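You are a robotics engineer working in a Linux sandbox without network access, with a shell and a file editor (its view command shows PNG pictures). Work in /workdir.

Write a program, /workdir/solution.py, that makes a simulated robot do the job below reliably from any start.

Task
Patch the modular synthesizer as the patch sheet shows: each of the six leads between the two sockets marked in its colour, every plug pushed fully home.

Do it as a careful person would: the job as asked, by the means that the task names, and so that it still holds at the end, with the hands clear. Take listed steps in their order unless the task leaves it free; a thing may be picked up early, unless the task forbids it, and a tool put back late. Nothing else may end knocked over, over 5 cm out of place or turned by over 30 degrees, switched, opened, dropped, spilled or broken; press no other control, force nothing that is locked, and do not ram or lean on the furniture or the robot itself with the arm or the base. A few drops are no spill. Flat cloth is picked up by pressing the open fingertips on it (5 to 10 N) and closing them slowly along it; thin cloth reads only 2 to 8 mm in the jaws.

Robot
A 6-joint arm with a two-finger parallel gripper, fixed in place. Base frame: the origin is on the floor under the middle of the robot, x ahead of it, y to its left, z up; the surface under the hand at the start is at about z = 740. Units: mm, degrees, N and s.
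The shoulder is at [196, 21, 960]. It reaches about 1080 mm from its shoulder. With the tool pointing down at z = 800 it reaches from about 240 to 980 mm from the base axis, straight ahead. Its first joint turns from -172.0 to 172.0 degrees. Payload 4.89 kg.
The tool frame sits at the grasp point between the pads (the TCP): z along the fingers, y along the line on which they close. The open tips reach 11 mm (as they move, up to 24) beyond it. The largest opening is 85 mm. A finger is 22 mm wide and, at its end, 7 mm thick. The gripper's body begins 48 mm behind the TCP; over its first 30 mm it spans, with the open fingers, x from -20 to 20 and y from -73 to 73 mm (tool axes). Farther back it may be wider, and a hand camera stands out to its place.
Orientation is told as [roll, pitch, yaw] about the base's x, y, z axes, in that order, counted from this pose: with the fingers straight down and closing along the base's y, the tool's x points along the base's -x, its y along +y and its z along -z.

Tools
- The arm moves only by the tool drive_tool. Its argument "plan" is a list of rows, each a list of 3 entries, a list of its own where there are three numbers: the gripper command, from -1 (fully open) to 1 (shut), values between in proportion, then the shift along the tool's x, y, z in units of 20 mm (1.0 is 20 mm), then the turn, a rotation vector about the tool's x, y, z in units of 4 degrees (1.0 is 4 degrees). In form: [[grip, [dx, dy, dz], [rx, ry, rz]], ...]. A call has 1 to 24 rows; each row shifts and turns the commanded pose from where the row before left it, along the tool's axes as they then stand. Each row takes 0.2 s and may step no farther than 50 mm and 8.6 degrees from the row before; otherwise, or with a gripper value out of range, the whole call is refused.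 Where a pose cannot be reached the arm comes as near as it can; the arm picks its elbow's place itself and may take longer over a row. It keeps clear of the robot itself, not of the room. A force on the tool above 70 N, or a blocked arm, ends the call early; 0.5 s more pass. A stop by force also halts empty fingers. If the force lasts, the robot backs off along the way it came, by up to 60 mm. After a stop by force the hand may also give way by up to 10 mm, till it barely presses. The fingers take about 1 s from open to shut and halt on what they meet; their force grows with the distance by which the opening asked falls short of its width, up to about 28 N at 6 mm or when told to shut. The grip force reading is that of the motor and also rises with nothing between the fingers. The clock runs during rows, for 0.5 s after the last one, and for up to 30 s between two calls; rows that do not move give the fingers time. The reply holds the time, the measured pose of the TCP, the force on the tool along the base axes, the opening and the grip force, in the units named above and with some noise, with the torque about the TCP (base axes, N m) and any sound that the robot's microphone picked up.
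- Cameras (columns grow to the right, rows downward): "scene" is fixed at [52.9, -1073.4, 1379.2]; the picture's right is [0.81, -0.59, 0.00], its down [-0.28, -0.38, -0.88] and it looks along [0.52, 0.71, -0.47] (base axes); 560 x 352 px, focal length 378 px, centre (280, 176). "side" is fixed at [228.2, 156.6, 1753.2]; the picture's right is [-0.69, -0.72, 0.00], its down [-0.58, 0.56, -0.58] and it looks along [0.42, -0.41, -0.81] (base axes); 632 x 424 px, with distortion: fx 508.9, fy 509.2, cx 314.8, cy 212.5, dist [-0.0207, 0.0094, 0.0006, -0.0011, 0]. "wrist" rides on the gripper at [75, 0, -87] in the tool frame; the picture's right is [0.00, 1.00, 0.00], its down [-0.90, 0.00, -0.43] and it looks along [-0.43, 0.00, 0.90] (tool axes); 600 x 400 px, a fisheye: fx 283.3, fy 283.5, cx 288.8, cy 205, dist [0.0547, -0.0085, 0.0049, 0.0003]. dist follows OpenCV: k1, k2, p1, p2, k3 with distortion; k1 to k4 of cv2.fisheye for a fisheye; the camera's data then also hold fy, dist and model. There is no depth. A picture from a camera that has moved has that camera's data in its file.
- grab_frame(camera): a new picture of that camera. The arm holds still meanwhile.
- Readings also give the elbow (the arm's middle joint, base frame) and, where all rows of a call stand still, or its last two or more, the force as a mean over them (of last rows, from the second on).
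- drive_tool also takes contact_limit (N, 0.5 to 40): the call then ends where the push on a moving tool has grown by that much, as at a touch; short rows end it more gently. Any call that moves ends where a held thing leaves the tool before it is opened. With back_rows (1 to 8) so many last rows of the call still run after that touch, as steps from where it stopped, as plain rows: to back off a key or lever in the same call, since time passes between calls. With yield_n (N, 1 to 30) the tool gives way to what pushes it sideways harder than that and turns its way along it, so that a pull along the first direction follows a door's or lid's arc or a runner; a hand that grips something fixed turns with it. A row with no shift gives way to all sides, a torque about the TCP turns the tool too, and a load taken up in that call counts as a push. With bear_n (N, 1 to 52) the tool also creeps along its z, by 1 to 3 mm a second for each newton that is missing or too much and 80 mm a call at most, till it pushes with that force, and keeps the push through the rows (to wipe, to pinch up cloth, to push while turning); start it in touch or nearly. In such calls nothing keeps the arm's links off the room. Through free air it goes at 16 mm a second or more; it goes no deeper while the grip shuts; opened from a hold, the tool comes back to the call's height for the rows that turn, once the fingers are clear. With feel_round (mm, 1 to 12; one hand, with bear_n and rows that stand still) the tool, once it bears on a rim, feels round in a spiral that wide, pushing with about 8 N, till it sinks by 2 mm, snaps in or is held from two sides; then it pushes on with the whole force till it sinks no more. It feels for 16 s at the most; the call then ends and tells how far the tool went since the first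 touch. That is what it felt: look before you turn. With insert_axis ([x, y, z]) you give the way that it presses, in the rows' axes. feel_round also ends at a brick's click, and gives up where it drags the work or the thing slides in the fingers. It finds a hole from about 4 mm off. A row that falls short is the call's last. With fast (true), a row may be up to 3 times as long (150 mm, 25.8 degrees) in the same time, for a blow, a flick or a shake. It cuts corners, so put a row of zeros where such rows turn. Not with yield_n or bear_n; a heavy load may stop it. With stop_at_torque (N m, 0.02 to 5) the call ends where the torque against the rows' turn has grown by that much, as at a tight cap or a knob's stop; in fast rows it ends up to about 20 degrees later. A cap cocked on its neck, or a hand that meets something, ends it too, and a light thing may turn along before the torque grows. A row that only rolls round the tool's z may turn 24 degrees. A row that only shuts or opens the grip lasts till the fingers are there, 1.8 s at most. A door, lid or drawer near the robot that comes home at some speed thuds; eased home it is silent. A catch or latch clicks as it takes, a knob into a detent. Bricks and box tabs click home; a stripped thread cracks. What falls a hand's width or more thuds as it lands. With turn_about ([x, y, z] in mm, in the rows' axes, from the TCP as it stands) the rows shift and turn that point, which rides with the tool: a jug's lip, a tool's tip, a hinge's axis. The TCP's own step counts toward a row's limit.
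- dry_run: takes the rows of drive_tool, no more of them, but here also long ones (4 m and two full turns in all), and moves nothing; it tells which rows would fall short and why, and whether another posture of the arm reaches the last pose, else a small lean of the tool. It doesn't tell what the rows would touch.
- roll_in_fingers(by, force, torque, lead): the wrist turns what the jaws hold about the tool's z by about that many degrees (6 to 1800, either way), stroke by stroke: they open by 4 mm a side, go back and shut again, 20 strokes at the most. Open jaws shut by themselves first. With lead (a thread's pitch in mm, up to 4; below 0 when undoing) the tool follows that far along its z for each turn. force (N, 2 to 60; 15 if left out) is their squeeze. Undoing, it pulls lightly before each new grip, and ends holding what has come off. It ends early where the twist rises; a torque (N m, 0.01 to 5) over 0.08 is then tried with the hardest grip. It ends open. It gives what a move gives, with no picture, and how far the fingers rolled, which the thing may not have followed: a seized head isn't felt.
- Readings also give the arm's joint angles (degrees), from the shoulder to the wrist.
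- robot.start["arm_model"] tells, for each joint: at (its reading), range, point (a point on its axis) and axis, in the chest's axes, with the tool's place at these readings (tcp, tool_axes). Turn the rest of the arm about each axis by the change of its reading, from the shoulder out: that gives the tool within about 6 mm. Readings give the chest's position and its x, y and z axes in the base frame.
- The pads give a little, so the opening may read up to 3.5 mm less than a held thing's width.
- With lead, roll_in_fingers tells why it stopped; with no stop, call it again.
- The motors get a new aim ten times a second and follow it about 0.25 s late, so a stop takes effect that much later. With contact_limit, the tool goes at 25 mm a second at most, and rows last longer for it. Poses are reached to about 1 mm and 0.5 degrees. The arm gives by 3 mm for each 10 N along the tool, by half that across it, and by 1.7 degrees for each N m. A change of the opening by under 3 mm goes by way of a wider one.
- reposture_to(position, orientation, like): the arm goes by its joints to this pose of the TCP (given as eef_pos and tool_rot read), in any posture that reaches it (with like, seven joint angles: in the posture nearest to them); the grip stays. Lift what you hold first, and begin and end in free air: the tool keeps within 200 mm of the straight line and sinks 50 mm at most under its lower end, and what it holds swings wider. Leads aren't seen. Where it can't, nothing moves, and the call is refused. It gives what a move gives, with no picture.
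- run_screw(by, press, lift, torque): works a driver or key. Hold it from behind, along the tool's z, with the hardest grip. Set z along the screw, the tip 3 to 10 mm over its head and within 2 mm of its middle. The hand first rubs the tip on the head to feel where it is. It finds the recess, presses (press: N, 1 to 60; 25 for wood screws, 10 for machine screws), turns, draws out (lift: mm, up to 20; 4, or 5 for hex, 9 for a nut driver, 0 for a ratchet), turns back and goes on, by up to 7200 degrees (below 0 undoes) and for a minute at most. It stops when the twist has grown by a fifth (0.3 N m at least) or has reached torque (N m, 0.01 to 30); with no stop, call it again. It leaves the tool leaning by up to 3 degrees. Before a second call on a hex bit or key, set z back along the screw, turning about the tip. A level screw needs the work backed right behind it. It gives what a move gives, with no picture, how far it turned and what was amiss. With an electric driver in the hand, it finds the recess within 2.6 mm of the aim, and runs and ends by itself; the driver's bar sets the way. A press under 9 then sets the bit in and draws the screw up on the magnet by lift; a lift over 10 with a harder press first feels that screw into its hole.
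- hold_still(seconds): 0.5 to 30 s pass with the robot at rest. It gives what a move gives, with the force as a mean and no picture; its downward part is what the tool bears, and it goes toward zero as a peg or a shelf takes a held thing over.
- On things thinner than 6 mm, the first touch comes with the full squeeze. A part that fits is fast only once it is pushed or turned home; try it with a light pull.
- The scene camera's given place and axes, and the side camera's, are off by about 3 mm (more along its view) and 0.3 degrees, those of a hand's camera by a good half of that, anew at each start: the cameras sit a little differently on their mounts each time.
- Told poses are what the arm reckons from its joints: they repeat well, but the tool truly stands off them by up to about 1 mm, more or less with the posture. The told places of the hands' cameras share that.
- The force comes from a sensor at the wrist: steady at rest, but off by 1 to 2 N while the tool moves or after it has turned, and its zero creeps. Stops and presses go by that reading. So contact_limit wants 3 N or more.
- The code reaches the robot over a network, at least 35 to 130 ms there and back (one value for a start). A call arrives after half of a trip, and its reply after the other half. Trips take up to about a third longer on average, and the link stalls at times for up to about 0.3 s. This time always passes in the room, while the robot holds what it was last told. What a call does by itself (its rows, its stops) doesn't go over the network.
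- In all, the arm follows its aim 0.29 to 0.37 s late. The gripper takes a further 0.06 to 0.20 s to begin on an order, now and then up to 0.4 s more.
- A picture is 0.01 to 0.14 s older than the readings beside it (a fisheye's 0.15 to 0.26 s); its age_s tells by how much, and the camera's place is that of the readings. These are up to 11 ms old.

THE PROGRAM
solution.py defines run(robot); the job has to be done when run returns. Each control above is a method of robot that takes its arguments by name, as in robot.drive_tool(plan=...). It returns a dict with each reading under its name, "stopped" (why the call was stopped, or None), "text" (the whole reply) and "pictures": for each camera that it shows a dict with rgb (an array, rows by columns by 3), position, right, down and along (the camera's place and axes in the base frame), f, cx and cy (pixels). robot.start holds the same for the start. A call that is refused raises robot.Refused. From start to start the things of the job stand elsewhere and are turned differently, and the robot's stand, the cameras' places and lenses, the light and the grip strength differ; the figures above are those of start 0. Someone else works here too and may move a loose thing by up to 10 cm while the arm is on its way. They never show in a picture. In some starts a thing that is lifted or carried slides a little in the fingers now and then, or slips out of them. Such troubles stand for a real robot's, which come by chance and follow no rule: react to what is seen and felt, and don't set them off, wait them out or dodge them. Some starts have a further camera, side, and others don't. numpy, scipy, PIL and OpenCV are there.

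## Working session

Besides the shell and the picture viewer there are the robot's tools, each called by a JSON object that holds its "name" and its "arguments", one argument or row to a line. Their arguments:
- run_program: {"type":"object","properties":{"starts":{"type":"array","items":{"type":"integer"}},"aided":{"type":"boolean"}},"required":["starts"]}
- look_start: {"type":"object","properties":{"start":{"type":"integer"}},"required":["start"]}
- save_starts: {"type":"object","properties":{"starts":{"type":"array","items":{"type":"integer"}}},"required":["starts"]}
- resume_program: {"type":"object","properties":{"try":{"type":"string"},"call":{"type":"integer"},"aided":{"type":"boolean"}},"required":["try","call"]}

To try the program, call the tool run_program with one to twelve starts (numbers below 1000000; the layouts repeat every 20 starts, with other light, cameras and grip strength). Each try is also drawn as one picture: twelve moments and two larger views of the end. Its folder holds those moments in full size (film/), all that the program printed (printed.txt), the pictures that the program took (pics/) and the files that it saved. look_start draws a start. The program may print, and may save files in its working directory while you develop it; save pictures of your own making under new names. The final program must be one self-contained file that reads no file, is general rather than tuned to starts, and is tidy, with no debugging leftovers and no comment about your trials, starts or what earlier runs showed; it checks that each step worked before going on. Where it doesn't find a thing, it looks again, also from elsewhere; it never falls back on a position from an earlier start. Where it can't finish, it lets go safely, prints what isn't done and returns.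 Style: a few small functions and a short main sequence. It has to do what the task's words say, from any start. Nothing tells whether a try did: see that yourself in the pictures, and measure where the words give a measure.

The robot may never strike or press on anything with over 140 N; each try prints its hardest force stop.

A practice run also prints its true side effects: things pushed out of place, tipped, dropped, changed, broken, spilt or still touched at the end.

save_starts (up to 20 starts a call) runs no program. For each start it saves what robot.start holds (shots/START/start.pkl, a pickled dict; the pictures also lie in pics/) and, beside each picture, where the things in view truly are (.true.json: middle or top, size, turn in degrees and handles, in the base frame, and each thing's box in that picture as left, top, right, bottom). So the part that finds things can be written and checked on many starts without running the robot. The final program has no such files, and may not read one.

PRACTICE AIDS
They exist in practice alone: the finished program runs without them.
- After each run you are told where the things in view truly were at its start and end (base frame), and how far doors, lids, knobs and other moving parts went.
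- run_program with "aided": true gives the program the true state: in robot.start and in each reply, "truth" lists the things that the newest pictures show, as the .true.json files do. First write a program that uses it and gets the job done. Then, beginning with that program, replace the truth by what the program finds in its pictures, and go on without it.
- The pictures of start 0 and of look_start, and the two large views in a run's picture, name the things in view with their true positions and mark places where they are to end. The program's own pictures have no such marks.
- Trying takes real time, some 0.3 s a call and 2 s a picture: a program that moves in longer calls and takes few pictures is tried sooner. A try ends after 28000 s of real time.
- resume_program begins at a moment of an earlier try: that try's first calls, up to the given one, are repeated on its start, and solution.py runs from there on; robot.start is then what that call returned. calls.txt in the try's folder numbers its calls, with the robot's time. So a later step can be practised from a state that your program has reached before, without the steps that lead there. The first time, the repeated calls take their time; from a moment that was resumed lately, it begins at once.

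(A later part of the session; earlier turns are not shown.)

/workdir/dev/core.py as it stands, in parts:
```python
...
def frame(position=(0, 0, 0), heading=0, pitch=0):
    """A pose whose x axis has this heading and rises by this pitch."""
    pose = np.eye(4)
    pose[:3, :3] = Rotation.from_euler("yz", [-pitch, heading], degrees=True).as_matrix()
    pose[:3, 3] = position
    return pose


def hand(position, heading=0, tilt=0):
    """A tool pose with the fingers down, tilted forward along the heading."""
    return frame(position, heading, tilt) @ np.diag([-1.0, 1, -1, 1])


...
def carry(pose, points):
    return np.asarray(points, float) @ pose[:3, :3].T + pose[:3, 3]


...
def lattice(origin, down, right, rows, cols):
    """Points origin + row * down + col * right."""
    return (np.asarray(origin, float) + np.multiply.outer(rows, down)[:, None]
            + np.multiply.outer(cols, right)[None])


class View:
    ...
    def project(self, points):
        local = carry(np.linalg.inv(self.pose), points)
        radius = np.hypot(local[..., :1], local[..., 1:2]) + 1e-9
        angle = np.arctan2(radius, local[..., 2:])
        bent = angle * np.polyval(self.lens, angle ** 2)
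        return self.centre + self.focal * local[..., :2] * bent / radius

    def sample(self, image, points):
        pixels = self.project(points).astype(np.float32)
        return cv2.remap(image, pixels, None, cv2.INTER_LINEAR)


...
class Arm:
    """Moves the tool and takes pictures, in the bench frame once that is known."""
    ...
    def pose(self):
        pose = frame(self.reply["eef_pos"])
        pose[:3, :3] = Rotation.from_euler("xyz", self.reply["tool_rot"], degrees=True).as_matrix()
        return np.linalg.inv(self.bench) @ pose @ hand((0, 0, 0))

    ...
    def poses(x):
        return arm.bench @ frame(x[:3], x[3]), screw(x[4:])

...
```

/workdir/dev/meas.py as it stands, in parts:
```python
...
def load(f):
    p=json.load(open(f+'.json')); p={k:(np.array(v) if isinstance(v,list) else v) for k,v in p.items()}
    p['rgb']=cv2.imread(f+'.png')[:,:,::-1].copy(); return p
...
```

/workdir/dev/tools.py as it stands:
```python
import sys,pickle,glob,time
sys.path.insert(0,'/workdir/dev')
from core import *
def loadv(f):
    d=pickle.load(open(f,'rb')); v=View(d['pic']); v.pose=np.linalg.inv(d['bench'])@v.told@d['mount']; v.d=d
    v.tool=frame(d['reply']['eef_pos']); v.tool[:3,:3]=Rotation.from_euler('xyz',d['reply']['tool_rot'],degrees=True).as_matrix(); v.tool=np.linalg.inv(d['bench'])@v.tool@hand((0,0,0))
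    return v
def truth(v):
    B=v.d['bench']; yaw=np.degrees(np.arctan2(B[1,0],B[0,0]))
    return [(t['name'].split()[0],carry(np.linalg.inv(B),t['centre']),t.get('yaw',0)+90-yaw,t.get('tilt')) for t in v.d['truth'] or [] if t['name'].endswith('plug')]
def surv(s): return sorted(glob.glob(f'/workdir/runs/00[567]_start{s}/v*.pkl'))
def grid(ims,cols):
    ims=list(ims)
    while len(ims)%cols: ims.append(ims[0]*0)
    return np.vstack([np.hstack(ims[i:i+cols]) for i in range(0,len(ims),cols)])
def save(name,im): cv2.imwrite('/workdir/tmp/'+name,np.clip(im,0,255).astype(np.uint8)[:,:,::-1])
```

View /workdir/tmp/a.png

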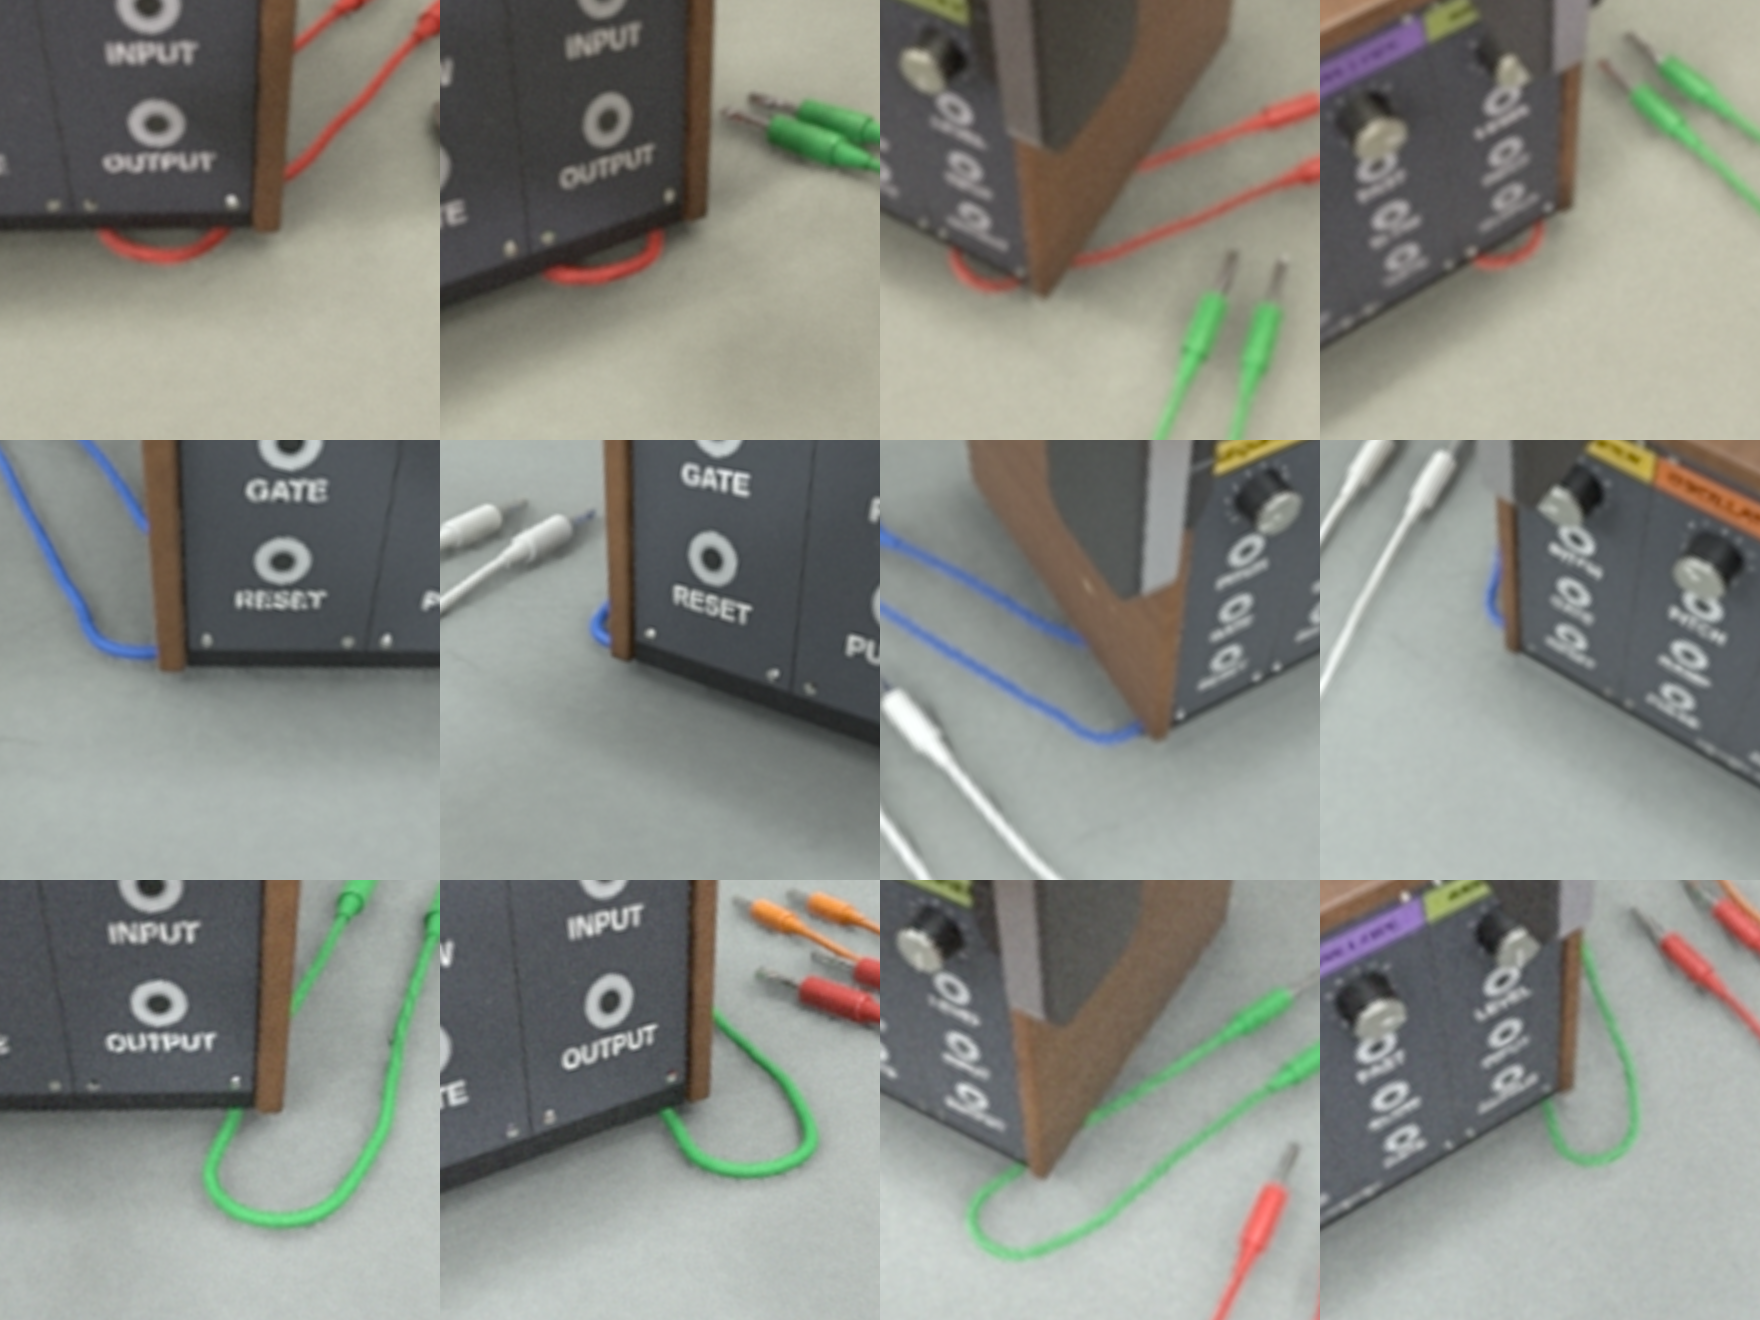

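```bash
cd /workdir
cat > dev/t3.py <<'E'
from tools import *
import collections
S=collections.defaultdict(list)
for s in range(20):
    f=surv(s)
    for k,sg in ((-4,1),(-1,-1)):
        v=loadv(f[k]); tab=np.median(v.rgb[:240,120:480].reshape(-1,3),0)
        hsv=cv2.cvtColor(v.rgb/tab.astype(np.float32),cv2.COLOR_RGB2HSV)
        S['table'].append([*tab]); S['tsat'].append(np.percentile(hsv[:70,200:400,1],[50,99,100]))
        for n,c,h,t in truth(v):
            if c[1]*sg>150:
                d=frame(heading=h)[:3,0]
                px=v.sample(v.rgb,lattice(c-8*d,d,np.cross(d,[0,0,1]),np.arange(-10,11,2),np.arange(-3,4,2))).reshape(-1,3)
                x=cv2.cvtColor(np.float32(np.median(px,0)/tab)[None,None],cv2.COLOR_RGB2HSV)[0,0]; x[0]=(x[0]+30)%360-30
                S[n].append(x)
        if sg<0:
            for n,P in (('board',(-135,-470,20)),('cab',(60,-150,30))):
                px=v.sample(v.rgb,lattice(P,(1,0,0),(0,0,1),np.arange(-10,11,2),np.arange(-3,4,2))).reshape(-1,3)
                S[n].append(cv2.cvtColor(np.float32(np.median(px,0)/tab)[None,None],cv2.COLOR_RGB2HSV)[0,0])
np.set_printoptions(precision=2,suppress=True)
for n,x in S.items():
    x=np.array(x); print(n,len(x),*np.percentile(x,[0,10,50,90,100],axis=0).T)
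E
python3 dev/t3.py
cat >> dev/core.py <<'E'


# --------------------------------------------------------------- clearance

def unit(vectors):
    return vectors / np.linalg.norm(vectors, axis=-1, keepdims=True)


def chain(start, end, radius, count):
    """Spheres (x, y, z, radius) in a row."""
    centres = np.linspace(start, end, count, axis=-2)
    return np.concatenate([centres, np.full_like(centres[..., :1], radius)], -1)


FINGER = np.concatenate([chain((x, *start), (x, *end), 8, 4) for x in (-5, 5) for start, end in
                         (((15, 16), (22, -8)), ((39, -14), (59, -54)), ((59, -54), (32, -68)))])
HAND = np.concatenate([FINGER, FINGER * (1, -1, 1, 1), chain((0, 0, -85), (0, 0, -242), 42, 7),
                       chain((80, -8, -97), (80, 8, -97), 22, 2)])


def arm_spheres(arm, poses):
    """Spheres that cover the hand, wrist and forearm at these tool poses, and which are in reach."""
    joints = np.array(arm.robot.start["arm_model"]["point"]) + arm.robot.start["chest position"]
    shoulder = carry(np.linalg.inv(arm.bench), joints[0])
    along = poses[:, :3, 2]
    wrist = poses[:, :3, 3] - 242 * along
    x, y, _ = (wrist - shoulder).T
    swing = np.arctan2(y, x) - np.arcsin(134 / np.maximum(np.hypot(x, y), 134))
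    left = np.stack([-np.sin(swing), np.cos(swing), 0 * swing], 1)
    out = unit(np.cross(along, left))
    knee = wrist - 100 * out
    end = knee - 127 * left
    span = np.linalg.norm(end - shoulder, axis=1, keepdims=True)
    back = unit(shoulder - end)
    bend = np.arccos(np.clip((392 ** 2 + span ** 2 - 425 ** 2) / (2 * 392 * span), -1, 1))
    elbow = end + 392 * (back * np.cos(bend) + np.cross(left, back) * np.sin(bend))
    gripper = np.tile(HAND, (len(poses), 1, 1))
    gripper[..., :3] = np.einsum("nij,sj->nsi", poses[:, :3, :3], HAND[:, :3]) + poses[:, None, :3, 3]
    spheres = np.concatenate([gripper, chain(wrist + 35 * out, knee - 30 * out, 44, 6),
                              chain(knee, end - 35 * left, 44, 6), chain(end, elbow, 44, 10)], 1)
    return spheres, (np.hypot(x, y) > 260) & (span[:, 0] < 805)
E
cat > dev/t4.py <<'E'
from tools import *
import lib0,types
ims=[]
def draw(st,pic,pose,crop):
    arm=Arm(types.SimpleNamespace(start=st)); sp,ok=arm_spheres(arm,(arm.pose if pose is None else pose)[None]); P=arm.pose if pose is None else pose
    K=8; im=cv2.resize((255*(pic['rgb']/255)**.6).astype(np.uint8),None,fx=K,fy=K,interpolation=cv2.INTER_CUBIC)
    for s in sp[0]:
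        uv=(lib0.project(pic,s[:3])+.5)*K; d=(s[:3]-pic['position'])@pic['along']
        cv2.circle(im,tuple(uv.astype(int)),int(K*s[3]*pic['f']/d),(0,255,0),1)
    c=(lib0.project(pic,carry(P,(20,0,-130)))*K).astype(int); h=int(K*crop*pic['f']/((P[:3,3]-pic['position'])@pic['along']))
    im=cv2.copyMakeBorder(im,h,h,h,h,0); ims.append(cv2.resize(im[c[1]:c[1]+2*h,c[0]:c[0]+2*h],(600,600),interpolation=cv2.INTER_AREA))
st=pickle.load(open('shots/6/start.pkl','rb'))
draw(st,pickle.load(open('runs/002_start6/18_s.pkl','rb'))['pictures']['scene'],hand((760,70,790),7,35),270)
draw(st,pickle.load(open('runs/004_start6/06_s.pkl','rb'))['pictures']['scene'],hand((763.2,-287.5,848.8),0,35),270)
draw(st,pickle.load(open('runs/002_start6/13_s.pkl','rb'))['pictures']['side'],hand((760,70,790),7,35),240)
for s in (13,0,12):
    st=pickle.load(open(f'shots/{s}/start.pkl','rb')); draw(st,st['pictures']['scene'],None,200)
save('a.png',grid(ims,3))
E
python3 dev/t4.py
```

```text
table 40 [108.  124.6 153.5 183.2 198. ] [119.  123.9 153.  180.6 193. ] [107.  117.  139.5 165.1 185. ]
tsat 40 [0.01 0.01 0.01 0.02 0.02] [0.02 0.02 0.03 0.5  0.64] [0.02 0.03 0.04 0.68 0.74]
blue 38 [223.03 223.36 224.39 225.46 226.02] [0.67 0.69 0.72 0.74 0.76] [1.02 1.13 1.28 1.4  1.5 ]
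yellow 40 [44.69 45.63 47.14 54.42 56.64] [0.56 0.63 0.79 0.85 0.89] [1.26 1.33 1.48 1.67 1.74]
white 40 [-27.34  -6.8  266.6  314.89 327.09] [0.02 0.03 0.04 0.1  0.15] [1.35 1.45 1.54 1.65 1.81]
red 40 [0.55 1.03 1.55 2.23 2.65] [0.62 0.65 0.71 0.74 0.76] [0.95 1.02 1.23 1.41 1.46]
green 39 [126.43 129.3  131.15 132.47 134.9 ] [0.52 0.56 0.61 0.63 0.65] [0.76 0.81 0.97 1.12 1.22]
board 20 [ 13.91  21.48  31.83  43.01 304.48] [0.03 0.12 0.53 0.58 0.59] [0.56 0.57 1.07 1.22 1.35]
cab 20 [18.55 20.13 21.64 24.9  28.42] [0.32 0.37 0.4  0.43 0.45] [0.37 0.39 0.42 0.43 0.44]
orange 13 [22.88 23.01 24.28 27.65 28.86] [0.64 0.66 0.75 0.78 0.79] [1.37 1.38 1.47 1.75 1.78]
```

View /workdir/tmp/a.png

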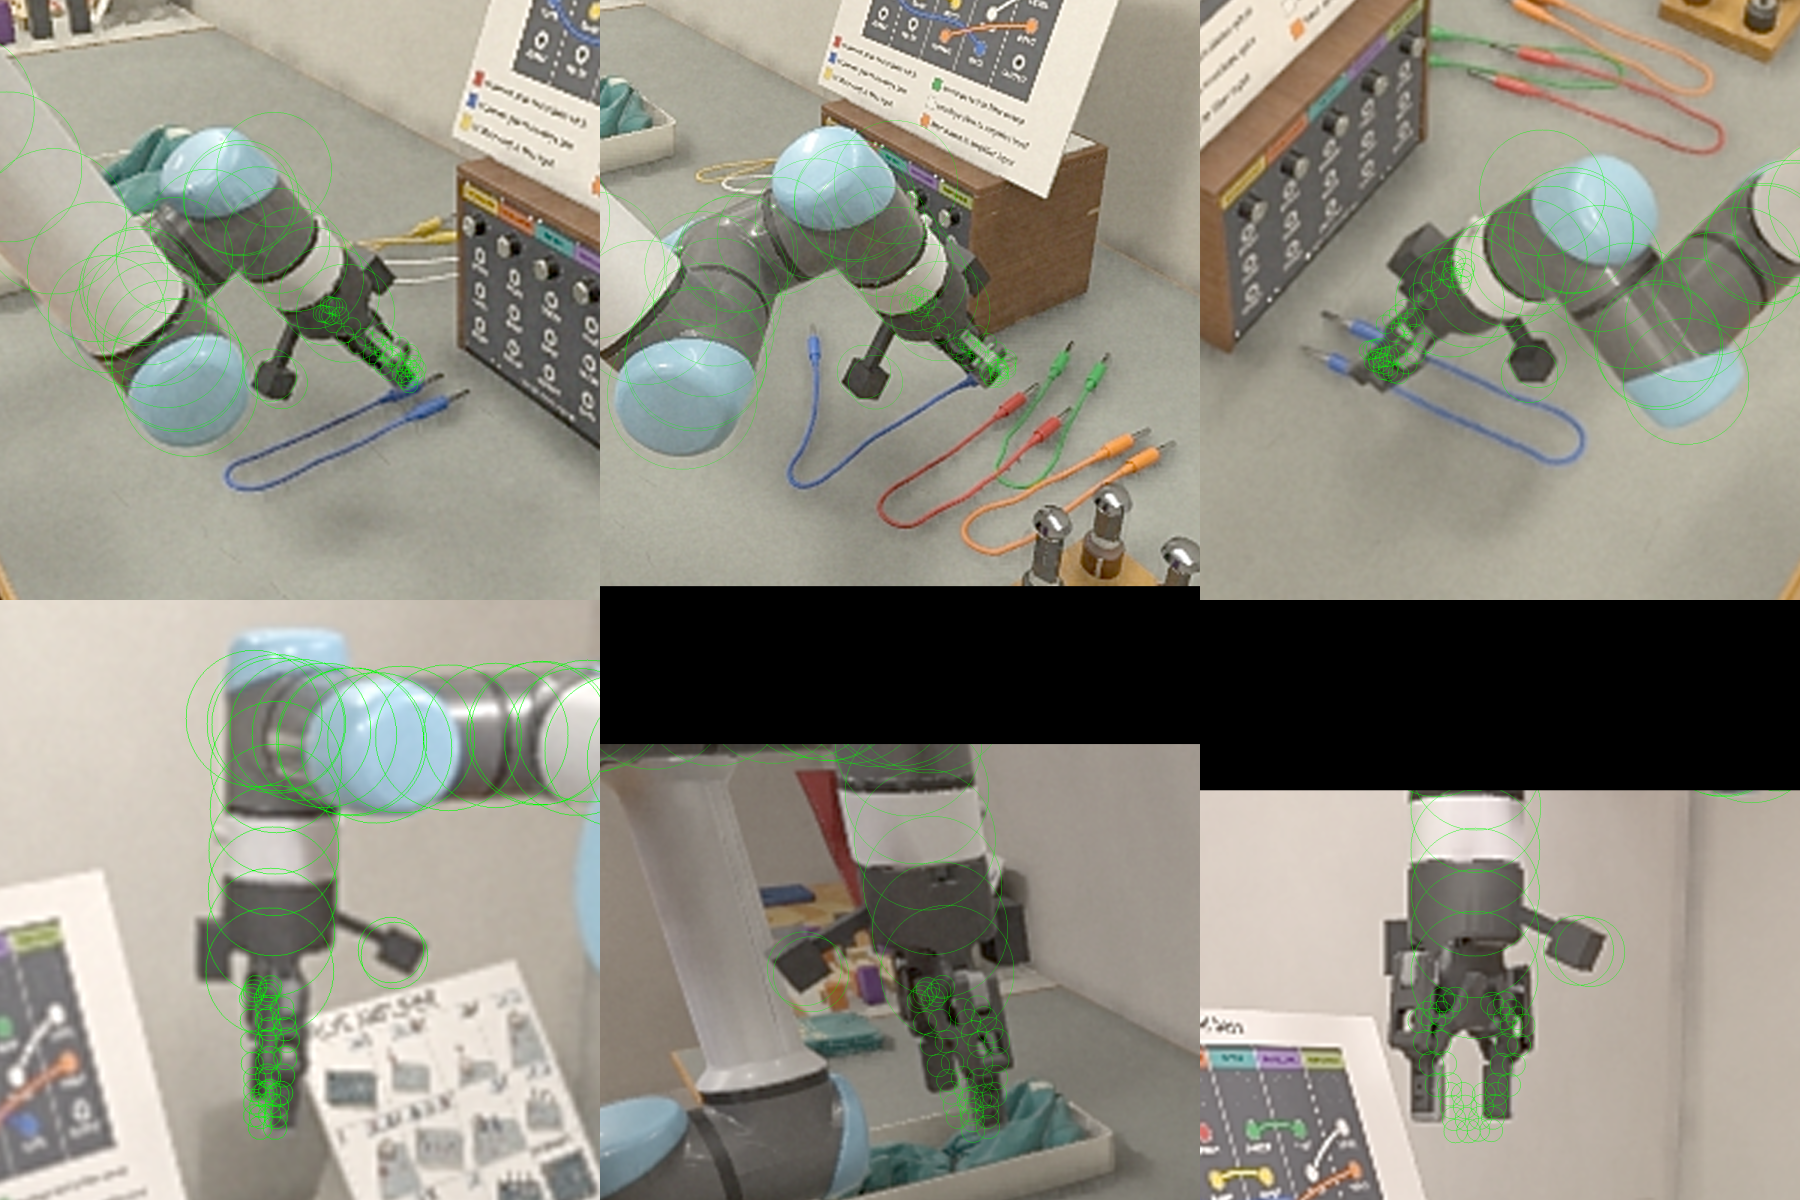

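```bash
cd /workdir; cat > dev/t5.py <<'E'
from tools import *
ims=[]
for s in (0,4,9,15,16,19):
    v=loadv(surv(s)[-3]); print(v.pose[:3,3].round())
    up=frame(pitch=62)[:3,0]
    im=v.sample(v.rgb,lattice((33,0,204),up,(0,1,0),np.arange(340,-20,-1.),np.arange(230,-230,-1.)))
    ims.append(im)
for s,k,y in ((0,-4,150),(6,-1,-150),(9,-4,150)):
    v=loadv(surv(s)[k]); ims.append(v.sample(v.rgb,lattice((0,y,0),(0,0,1),(1,0,0),np.arange(320,-40,-1.),np.arange(-100,360,1.))))
save('a.png',grid(ims,3))
E
python3 dev/t5.py
```

```text
[-227.   -1.  478.]
[-226.   -0.  479.]
[-224.    2.  477.]
[-224.    2.  480.]
[-227.    1.  478.]
[-224.    2.  480.]
```

View /workdir/tmp/a.png

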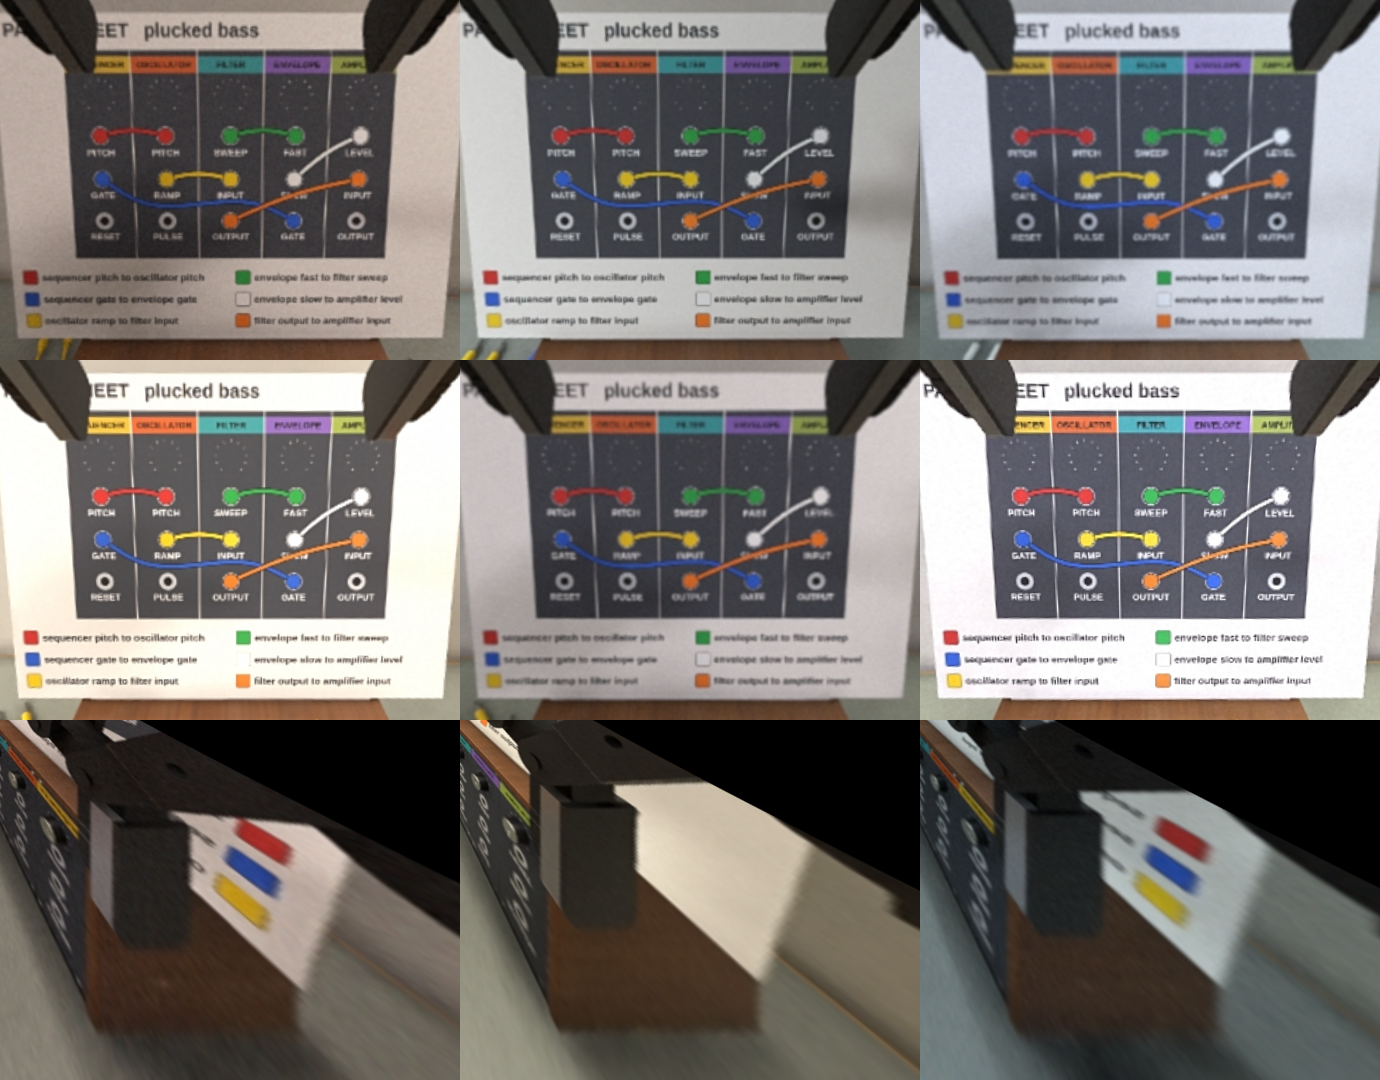

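```bash
cd /workdir && cat dev/core.py && cat dev/dbg.py && cat dev/tools.py && ls runs dev
```

```text
"""Patch the modular synthesizer as its patch sheet shows.

Work is planned in the bench frame: origin on the table under the middle of the
panel, x into the panel, y to the left, z up.  Units are mm, degrees and N.
"""
import cv2
import numpy as np
from scipy.optimize import least_squares
from scipy.spatial.transform import Rotation

SOCKETS = np.array([[0, 112 - 56 * col, 122 - 37 * row]
                    for row in range(3) for col in range(5)], float)
STILL = [[0, 0, 0], [0, 0, 0]]


class Trouble(Exception):
    """A step did not work."""


# ---------------------------------------------------------------- geometry

def frame(position=(0, 0, 0), heading=0, pitch=0):
    """A pose whose x axis has this heading and rises by this pitch."""
    pose = np.eye(4)
    pose[:3, :3] = Rotation.from_euler("yz", [-pitch, heading], degrees=True).as_matrix()
    pose[:3, 3] = position
    return pose


def hand(position, heading=0, tilt=0):
    """A tool pose with the fingers down, tilted forward along the heading."""
    return frame(position, heading, tilt) @ np.diag([-1.0, 1, -1, 1])


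def screw(values):
    """The pose of a shift and a rotation vector."""
    pose = frame(values[:3])
    pose[:3, :3] = Rotation.from_rotvec(values[3:], degrees=True).as_matrix()
    return pose


def carry(pose, points):
    return np.asarray(points, float) @ pose[:3, :3].T + pose[:3, 3]


def shifted(pose, x=0, y=0, z=0):
    return frame((x, y, z)) @ pose


def lattice(origin, down, right, rows, cols):
    """Points origin + row * down + col * right."""
    return (np.asarray(origin, float) + np.multiply.outer(rows, down)[:, None]
            + np.multiply.outer(cols, right)[None])


class View:
    """A picture of the hand's fisheye camera, with the camera's pose."""

    def __init__(self, picture):
        self.rgb = picture["rgb"].astype(np.float32)
        self.focal = np.array([picture["f"], picture["fy"]])
        self.centre = np.array([picture["cx"], picture["cy"]])
        self.lens = np.r_[picture["dist"][::-1], 1]
        self.told = frame(picture["position"])
        self.told[:3, :3] = np.transpose([picture[k] for k in ("right", "down", "along")])
        self.pose = self.told

    def project(self, points):
        local = carry(np.linalg.inv(self.pose), points)
        radius = np.hypot(local[..., :1], local[..., 1:2]) + 1e-9
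        angle = np.arctan2(radius, local[..., 2:])
        bent = angle * np.polyval(self.lens, angle ** 2)
        return self.centre + self.focal * local[..., :2] * bent / radius

    def sample(self, image, points):
        pixels = self.project(points).astype(np.float32)
        return cv2.remap(image, pixels, None, cv2.INTER_LINEAR)


# --------------------------------------------------------------------- arm

class Arm:
    """Moves the tool and takes pictures, in the bench frame once that is known."""

    def __init__(self, robot):
        self.robot, self.reply = robot, robot.start
        self.bench, self.mount = np.eye(4), np.eye(4)
        self.goal = self.pose
        self.command = -1.0

    @property
    def pose(self):
        pose = frame(self.reply["eef_pos"])
        pose[:3, :3] = Rotation.from_euler("xyz", self.reply["tool_rot"], degrees=True).as_matrix()
        return np.linalg.inv(self.bench) @ pose @ hand((0, 0, 0))

    def move(self, *poses, step=45, rest=0, **options):
        """Go through the poses in straight lines; tell whether the way was free."""
        rows = []
        for pose in poses:
            change = np.linalg.inv(self.goal) @ pose
            turn = Rotation.from_matrix(change[:3, :3]).as_rotvec(degrees=True)
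            count = int(max(np.linalg.norm(change[:3, 3]) / step, np.linalg.norm(turn) / 8)) + 1
            for i in range(count):
                shift = Rotation.from_rotvec(-turn * i / count, degrees=True).apply(change[:3, 3])
                rows.append([self.command, (shift / count / 20).tolist(), (turn / count / 4).tolist()])
            self.goal = pose
        rows += [[self.command, *STILL]] * rest
        for first in range(0, len(rows), 24):
            self.reply = self.robot.drive_tool(plan=rows[first:first + 24], **options)
            if self.reply["stopped"]:
                self.goal = self.pose
                return False
        return True

    def grip(self, width):
        self.command = float(np.clip(1 - width / 42.5, -1, 1))
        self.move(rest=1)

    def look(self):
        view = View(self.robot.grab_frame(camera="wrist")["pictures"]["wrist"])
        view.pose = np.linalg.inv(self.bench) @ view.told @ self.mount
        return view

    def set_bench(self, bench):
        self.goal = np.linalg.inv(bench) @ self.bench @ self.goal
        self.bench = bench


# ------------------------------------------------------------------- panel

def guess_panel(view, table):
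    """The pose at which the grid of sockets best covers bright spots on dark ground."""
    grey = cv2.GaussianBlur(view.rgb.min(2), (0, 0), 1.3) / np.median(view.rgb)
    ground = cv2.morphologyEx(grey, cv2.MORPH_OPEN, np.ones((13, 13)))
    spots = np.minimum(grey - ground, 0.35) * (ground < 0.65)
    steps = np.arange(-1000, 1000, 3.0)
    eye = view.pose[:3, 3]
    columns = sum(view.sample(spots, lattice((*eye[:2], table + z), (1, 0, 0), (0, 1, 0), steps, steps))
                  for z in SOCKETS[::5, 2])
    cells = np.argwhere(columns > 0.4 * columns.max())
    best = -np.inf, None
    for heading in range(0, 360, 2):
        ahead, left = frame(heading=heading)[:2, :2].T

        def at(y):
            index = np.rint(cells + left * y / 3).astype(int).clip(0, len(steps) - 1)
            return columns[index[:, 0], index[:, 1]]

        marks = np.array([at(y) - (at(y - 17) + at(y + 17)) / 2 for y in SOCKETS[:5, 1]])
        score = (marks.mean(0) + marks.min(0)) * (steps[cells] @ ahead > 0)
        if score.max() > best[0]:
            best = score.max(), frame((*eye[:2] + steps[cells[score.argmax()]], table), heading)
    return best[1]


def find_rings(view, reach):
    """The sockets whose rings show within reach of their places, and their pixels."""
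    steps = np.arange(-10, 10.1, 0.5)
    radius = np.hypot(*np.meshgrid(steps, steps))
    blur = max(1.0, np.linalg.norm(view.pose[:3, 3]) / 200)
    ring = cv2.GaussianBlur(np.float32((radius > 3.7) & (radius < 8)), (0, 0), blur)
    steps = np.arange(-10 - reach, 10.1 + reach, 0.5)
    sockets, places = [], []
    for socket in SOCKETS:
        patch = view.sample(view.rgb, lattice(socket, (0, 0, 1), (0, 1, 0), steps, steps))
        match = cv2.matchTemplate(patch.mean(2), ring, cv2.TM_CCOEFF_NORMED)
        _, score, _, (i, j) = cv2.minMaxLoc(match)
        if score > 0.85 and 0 < min(i, j) and max(i, j) < 4 * reach:
            y, z = [k + (a - c) / (a - 2 * b + c) / 2
                    for k, (a, b, c) in ((i, match[j, i - 1:i + 2]), (j, match[j - 1:j + 2, i]))]
            sockets.append(socket)
            places.append(socket + (0, y / 2 - reach, z / 2 - reach))
    return np.reshape(sockets, (-1, 3)), view.project(np.reshape(places, (-1, 3)))


def fit_bench(arm, sightings):
    """Fit the bench frame and the camera's seat on its mount to all rings seen."""
    def poses(x):
        return arm.bench @ frame(x[:3], x[3]), screw(x[4:])

    def misfit(x):
        bench, mount = poses(x)
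        errors = [x[4:7] / 4, x[7:] * 2.5]
        for view, sockets, pixels in sightings:
            view.pose = np.linalg.inv(bench) @ view.told @ mount
            errors.append((view.project(sockets) - pixels).ravel())
        return np.concatenate(errors)

    bench, arm.mount = poses(least_squares(misfit, np.zeros(10), loss="soft_l1").x)
    arm.set_bench(bench)


def locate_panel(arm):
    """Look round for the panel, then measure it from several sides."""
    bearing = np.degrees(np.arctan2(arm.goal[1, 3], arm.goal[0, 3]))
    for turn in (0, 25, -25, 60, -60):
        arm.move(frame(heading=bearing + turn) @ hand((500, 0, 1080), 0, 42), rest=3)
        view = arm.look()
        bench = guess_panel(view, 740)
        view.pose = np.linalg.inv(bench) @ view.told
        sightings = [(view, *find_rings(view, 10))]
        if len(sightings[0][1]) >= 9:
            break
    else:
        raise Trouble("the synthesizer's panel was not found")
    arm.set_bench(bench)
    fit_bench(arm, sightings)
    for pose in (hand((-90, 0, 260), 0, 8), hand((-80, -80, 150), 25, 35),
                 hand((-60, 0, 130), 0, 50), hand((-80, 80, 150), -25, 35)):
        arm.move(pose, rest=3)
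        view = arm.look()
        sightings.append((view, *find_rings(view, 10)))
        fit_bench(arm, sightings)
    return sightings


# --------------------------------------------------------------- clearance

def unit(vectors):
    return vectors / np.linalg.norm(vectors, axis=-1, keepdims=True)


def chain(start, end, radius, count):
    """Spheres (x, y, z, radius) in a row."""
    centres = np.linspace(start, end, count, axis=-2)
    return np.concatenate([centres, np.full_like(centres[..., :1], radius)], -1)


FINGER = np.concatenate([chain((x, *start), (x, *end), 8, 4) for x in (-5, 5) for start, end in
                         (((15, 16), (22, -8)), ((39, -14), (59, -54)), ((59, -54), (32, -68)))])
HAND = np.concatenate([FINGER, FINGER * (1, -1, 1, 1), chain((0, 0, -85), (0, 0, -242), 42, 7),
                       chain((80, -8, -97), (80, 8, -97), 22, 2)])


def arm_spheres(arm, poses):
    """Spheres that cover the hand, wrist and forearm at these tool poses, and which are in reach."""
    joints = np.array(arm.robot.start["arm_model"]["point"]) + arm.robot.start["chest position"]
    shoulder = carry(np.linalg.inv(arm.bench), joints[0])
    along = poses[:, :3, 2]
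    wrist = poses[:, :3, 3] - 242 * along
    x, y, _ = (wrist - shoulder).T
    swing = np.arctan2(y, x) - np.arcsin(134 / np.maximum(np.hypot(x, y), 134))
    left = np.stack([-np.sin(swing), np.cos(swing), 0 * swing], 1)
    out = unit(np.cross(along, left))
    knee = wrist - 100 * out
    end = knee - 127 * left
    span = np.linalg.norm(end - shoulder, axis=1, keepdims=True)
    back = unit(shoulder - end)
    bend = np.arccos(np.clip((392 ** 2 + span ** 2 - 425 ** 2) / (2 * 392 * span), -1, 1))
    elbow = end + 392 * (back * np.cos(bend) + np.cross(left, back) * np.sin(bend))
    gripper = np.tile(HAND, (len(poses), 1, 1))
    gripper[..., :3] = np.einsum("nij,sj->nsi", poses[:, :3, :3], HAND[:, :3]) + poses[:, None, :3, 3]
    spheres = np.concatenate([gripper, chain(wrist + 35 * out, knee - 30 * out, 44, 6),
                              chain(knee, end - 35 * left, 44, 6), chain(end, elbow, 44, 10)], 1)
    return spheres, (np.hypot(x, y) > 260) & (span[:, 0] < 805)


# ======== debug tail
import pickle, time
class Spy:
    def __init__(s, robot):
        s.r = robot; s.start = robot.start; s.Refused = robot.Refused; s.n = 0; s.arm = None; s.last = robot.start
    def drive_tool(s, **k):
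        s.n += 1; s.last = r = s.r.drive_tool(**k)
        extra = [l for l in r['text'].split('\n') if l.split(':')[0] not in r or l.startswith('heard')]
        if extra: print(f'  [{s.n}] t={r["t"]}', [e[:90] for e in extra], r['wrist_force'])
        return r
    def grab_frame(s, **k):
        s.n += 1; r = s.r.grab_frame(**k); s.frame = r
        p = {a: b for a, b in r['pictures'][k['camera']].items()}
        pickle.dump(dict(pic=p, truth=r.get('truth'), bench=s.arm.bench, mount=s.arm.mount, reply={a: b for a, b in s.last.items() if a not in ('pictures', 'truth')}, tag=getattr(s, 'tag', None)), open(f'v{s.n:03d}.pkl', 'wb'))
        return r
    def __getattr__(s, name):
        f = getattr(s.r, name)
        def g(**k):
            s.n += 1; return f(**k)
        return g
    tag = None
import sys,pickle,glob,time
sys.path.insert(0,'/workdir/dev')
from core import *
def loadv(f):
    d=pickle.load(open(f,'rb')); v=View(d['pic']); v.pose=np.linalg.inv(d['bench'])@v.told@d['mount']; v.d=d
    v.tool=frame(d['reply']['eef_pos']); v.tool[:3,:3]=Rotation.from_euler('xyz',d['reply']['tool_rot'],degrees=True).as_matrix(); v.tool=np.linalg.inv(d['bench'])@v.tool@hand((0,0,0))
    return v
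def truth(v):
    B=v.d['bench']; yaw=np.degrees(np.arctan2(B[1,0],B[0,0]))
    return [(t['name'].split()[0],carry(np.linalg.inv(B),t['centre']),t.get('yaw',0)+90-yaw,t.get('tilt')) for t in v.d['truth'] or [] if t['name'].endswith('plug')]
def surv(s): return sorted(glob.glob(f'/workdir/runs/00[567]_start{s}/v*.pkl'))
def grid(ims,cols):
    ims=list(ims)
    while len(ims)%cols: ims.append(ims[0]*0)
    return np.vstack([np.hstack(ims[i:i+cols]) for i in range(0,len(ims),cols)])
def save(name,im): cv2.imwrite('/workdir/tmp/'+name,np.clip(im,0,255).astype(np.uint8)[:,:,::-1])
dev:
core.py
dbg.py
lib0.py
meas.py
meas2.py
mont.py
t1.py
t2.py
t3.py
t4.py
t5.py
tile.py
tools.py
truths.py

runs:
002_start6
003_start6
004_start6
005_start0
005_start14
005_start3
006_start1
006_start10
006_start2
006_start4
006_start5
006_start6
006_start7
006_start8
006_start9
007_start11
007_start12
007_start13
007_start15
007_start16
007_start17
007_start18
007_start19
```

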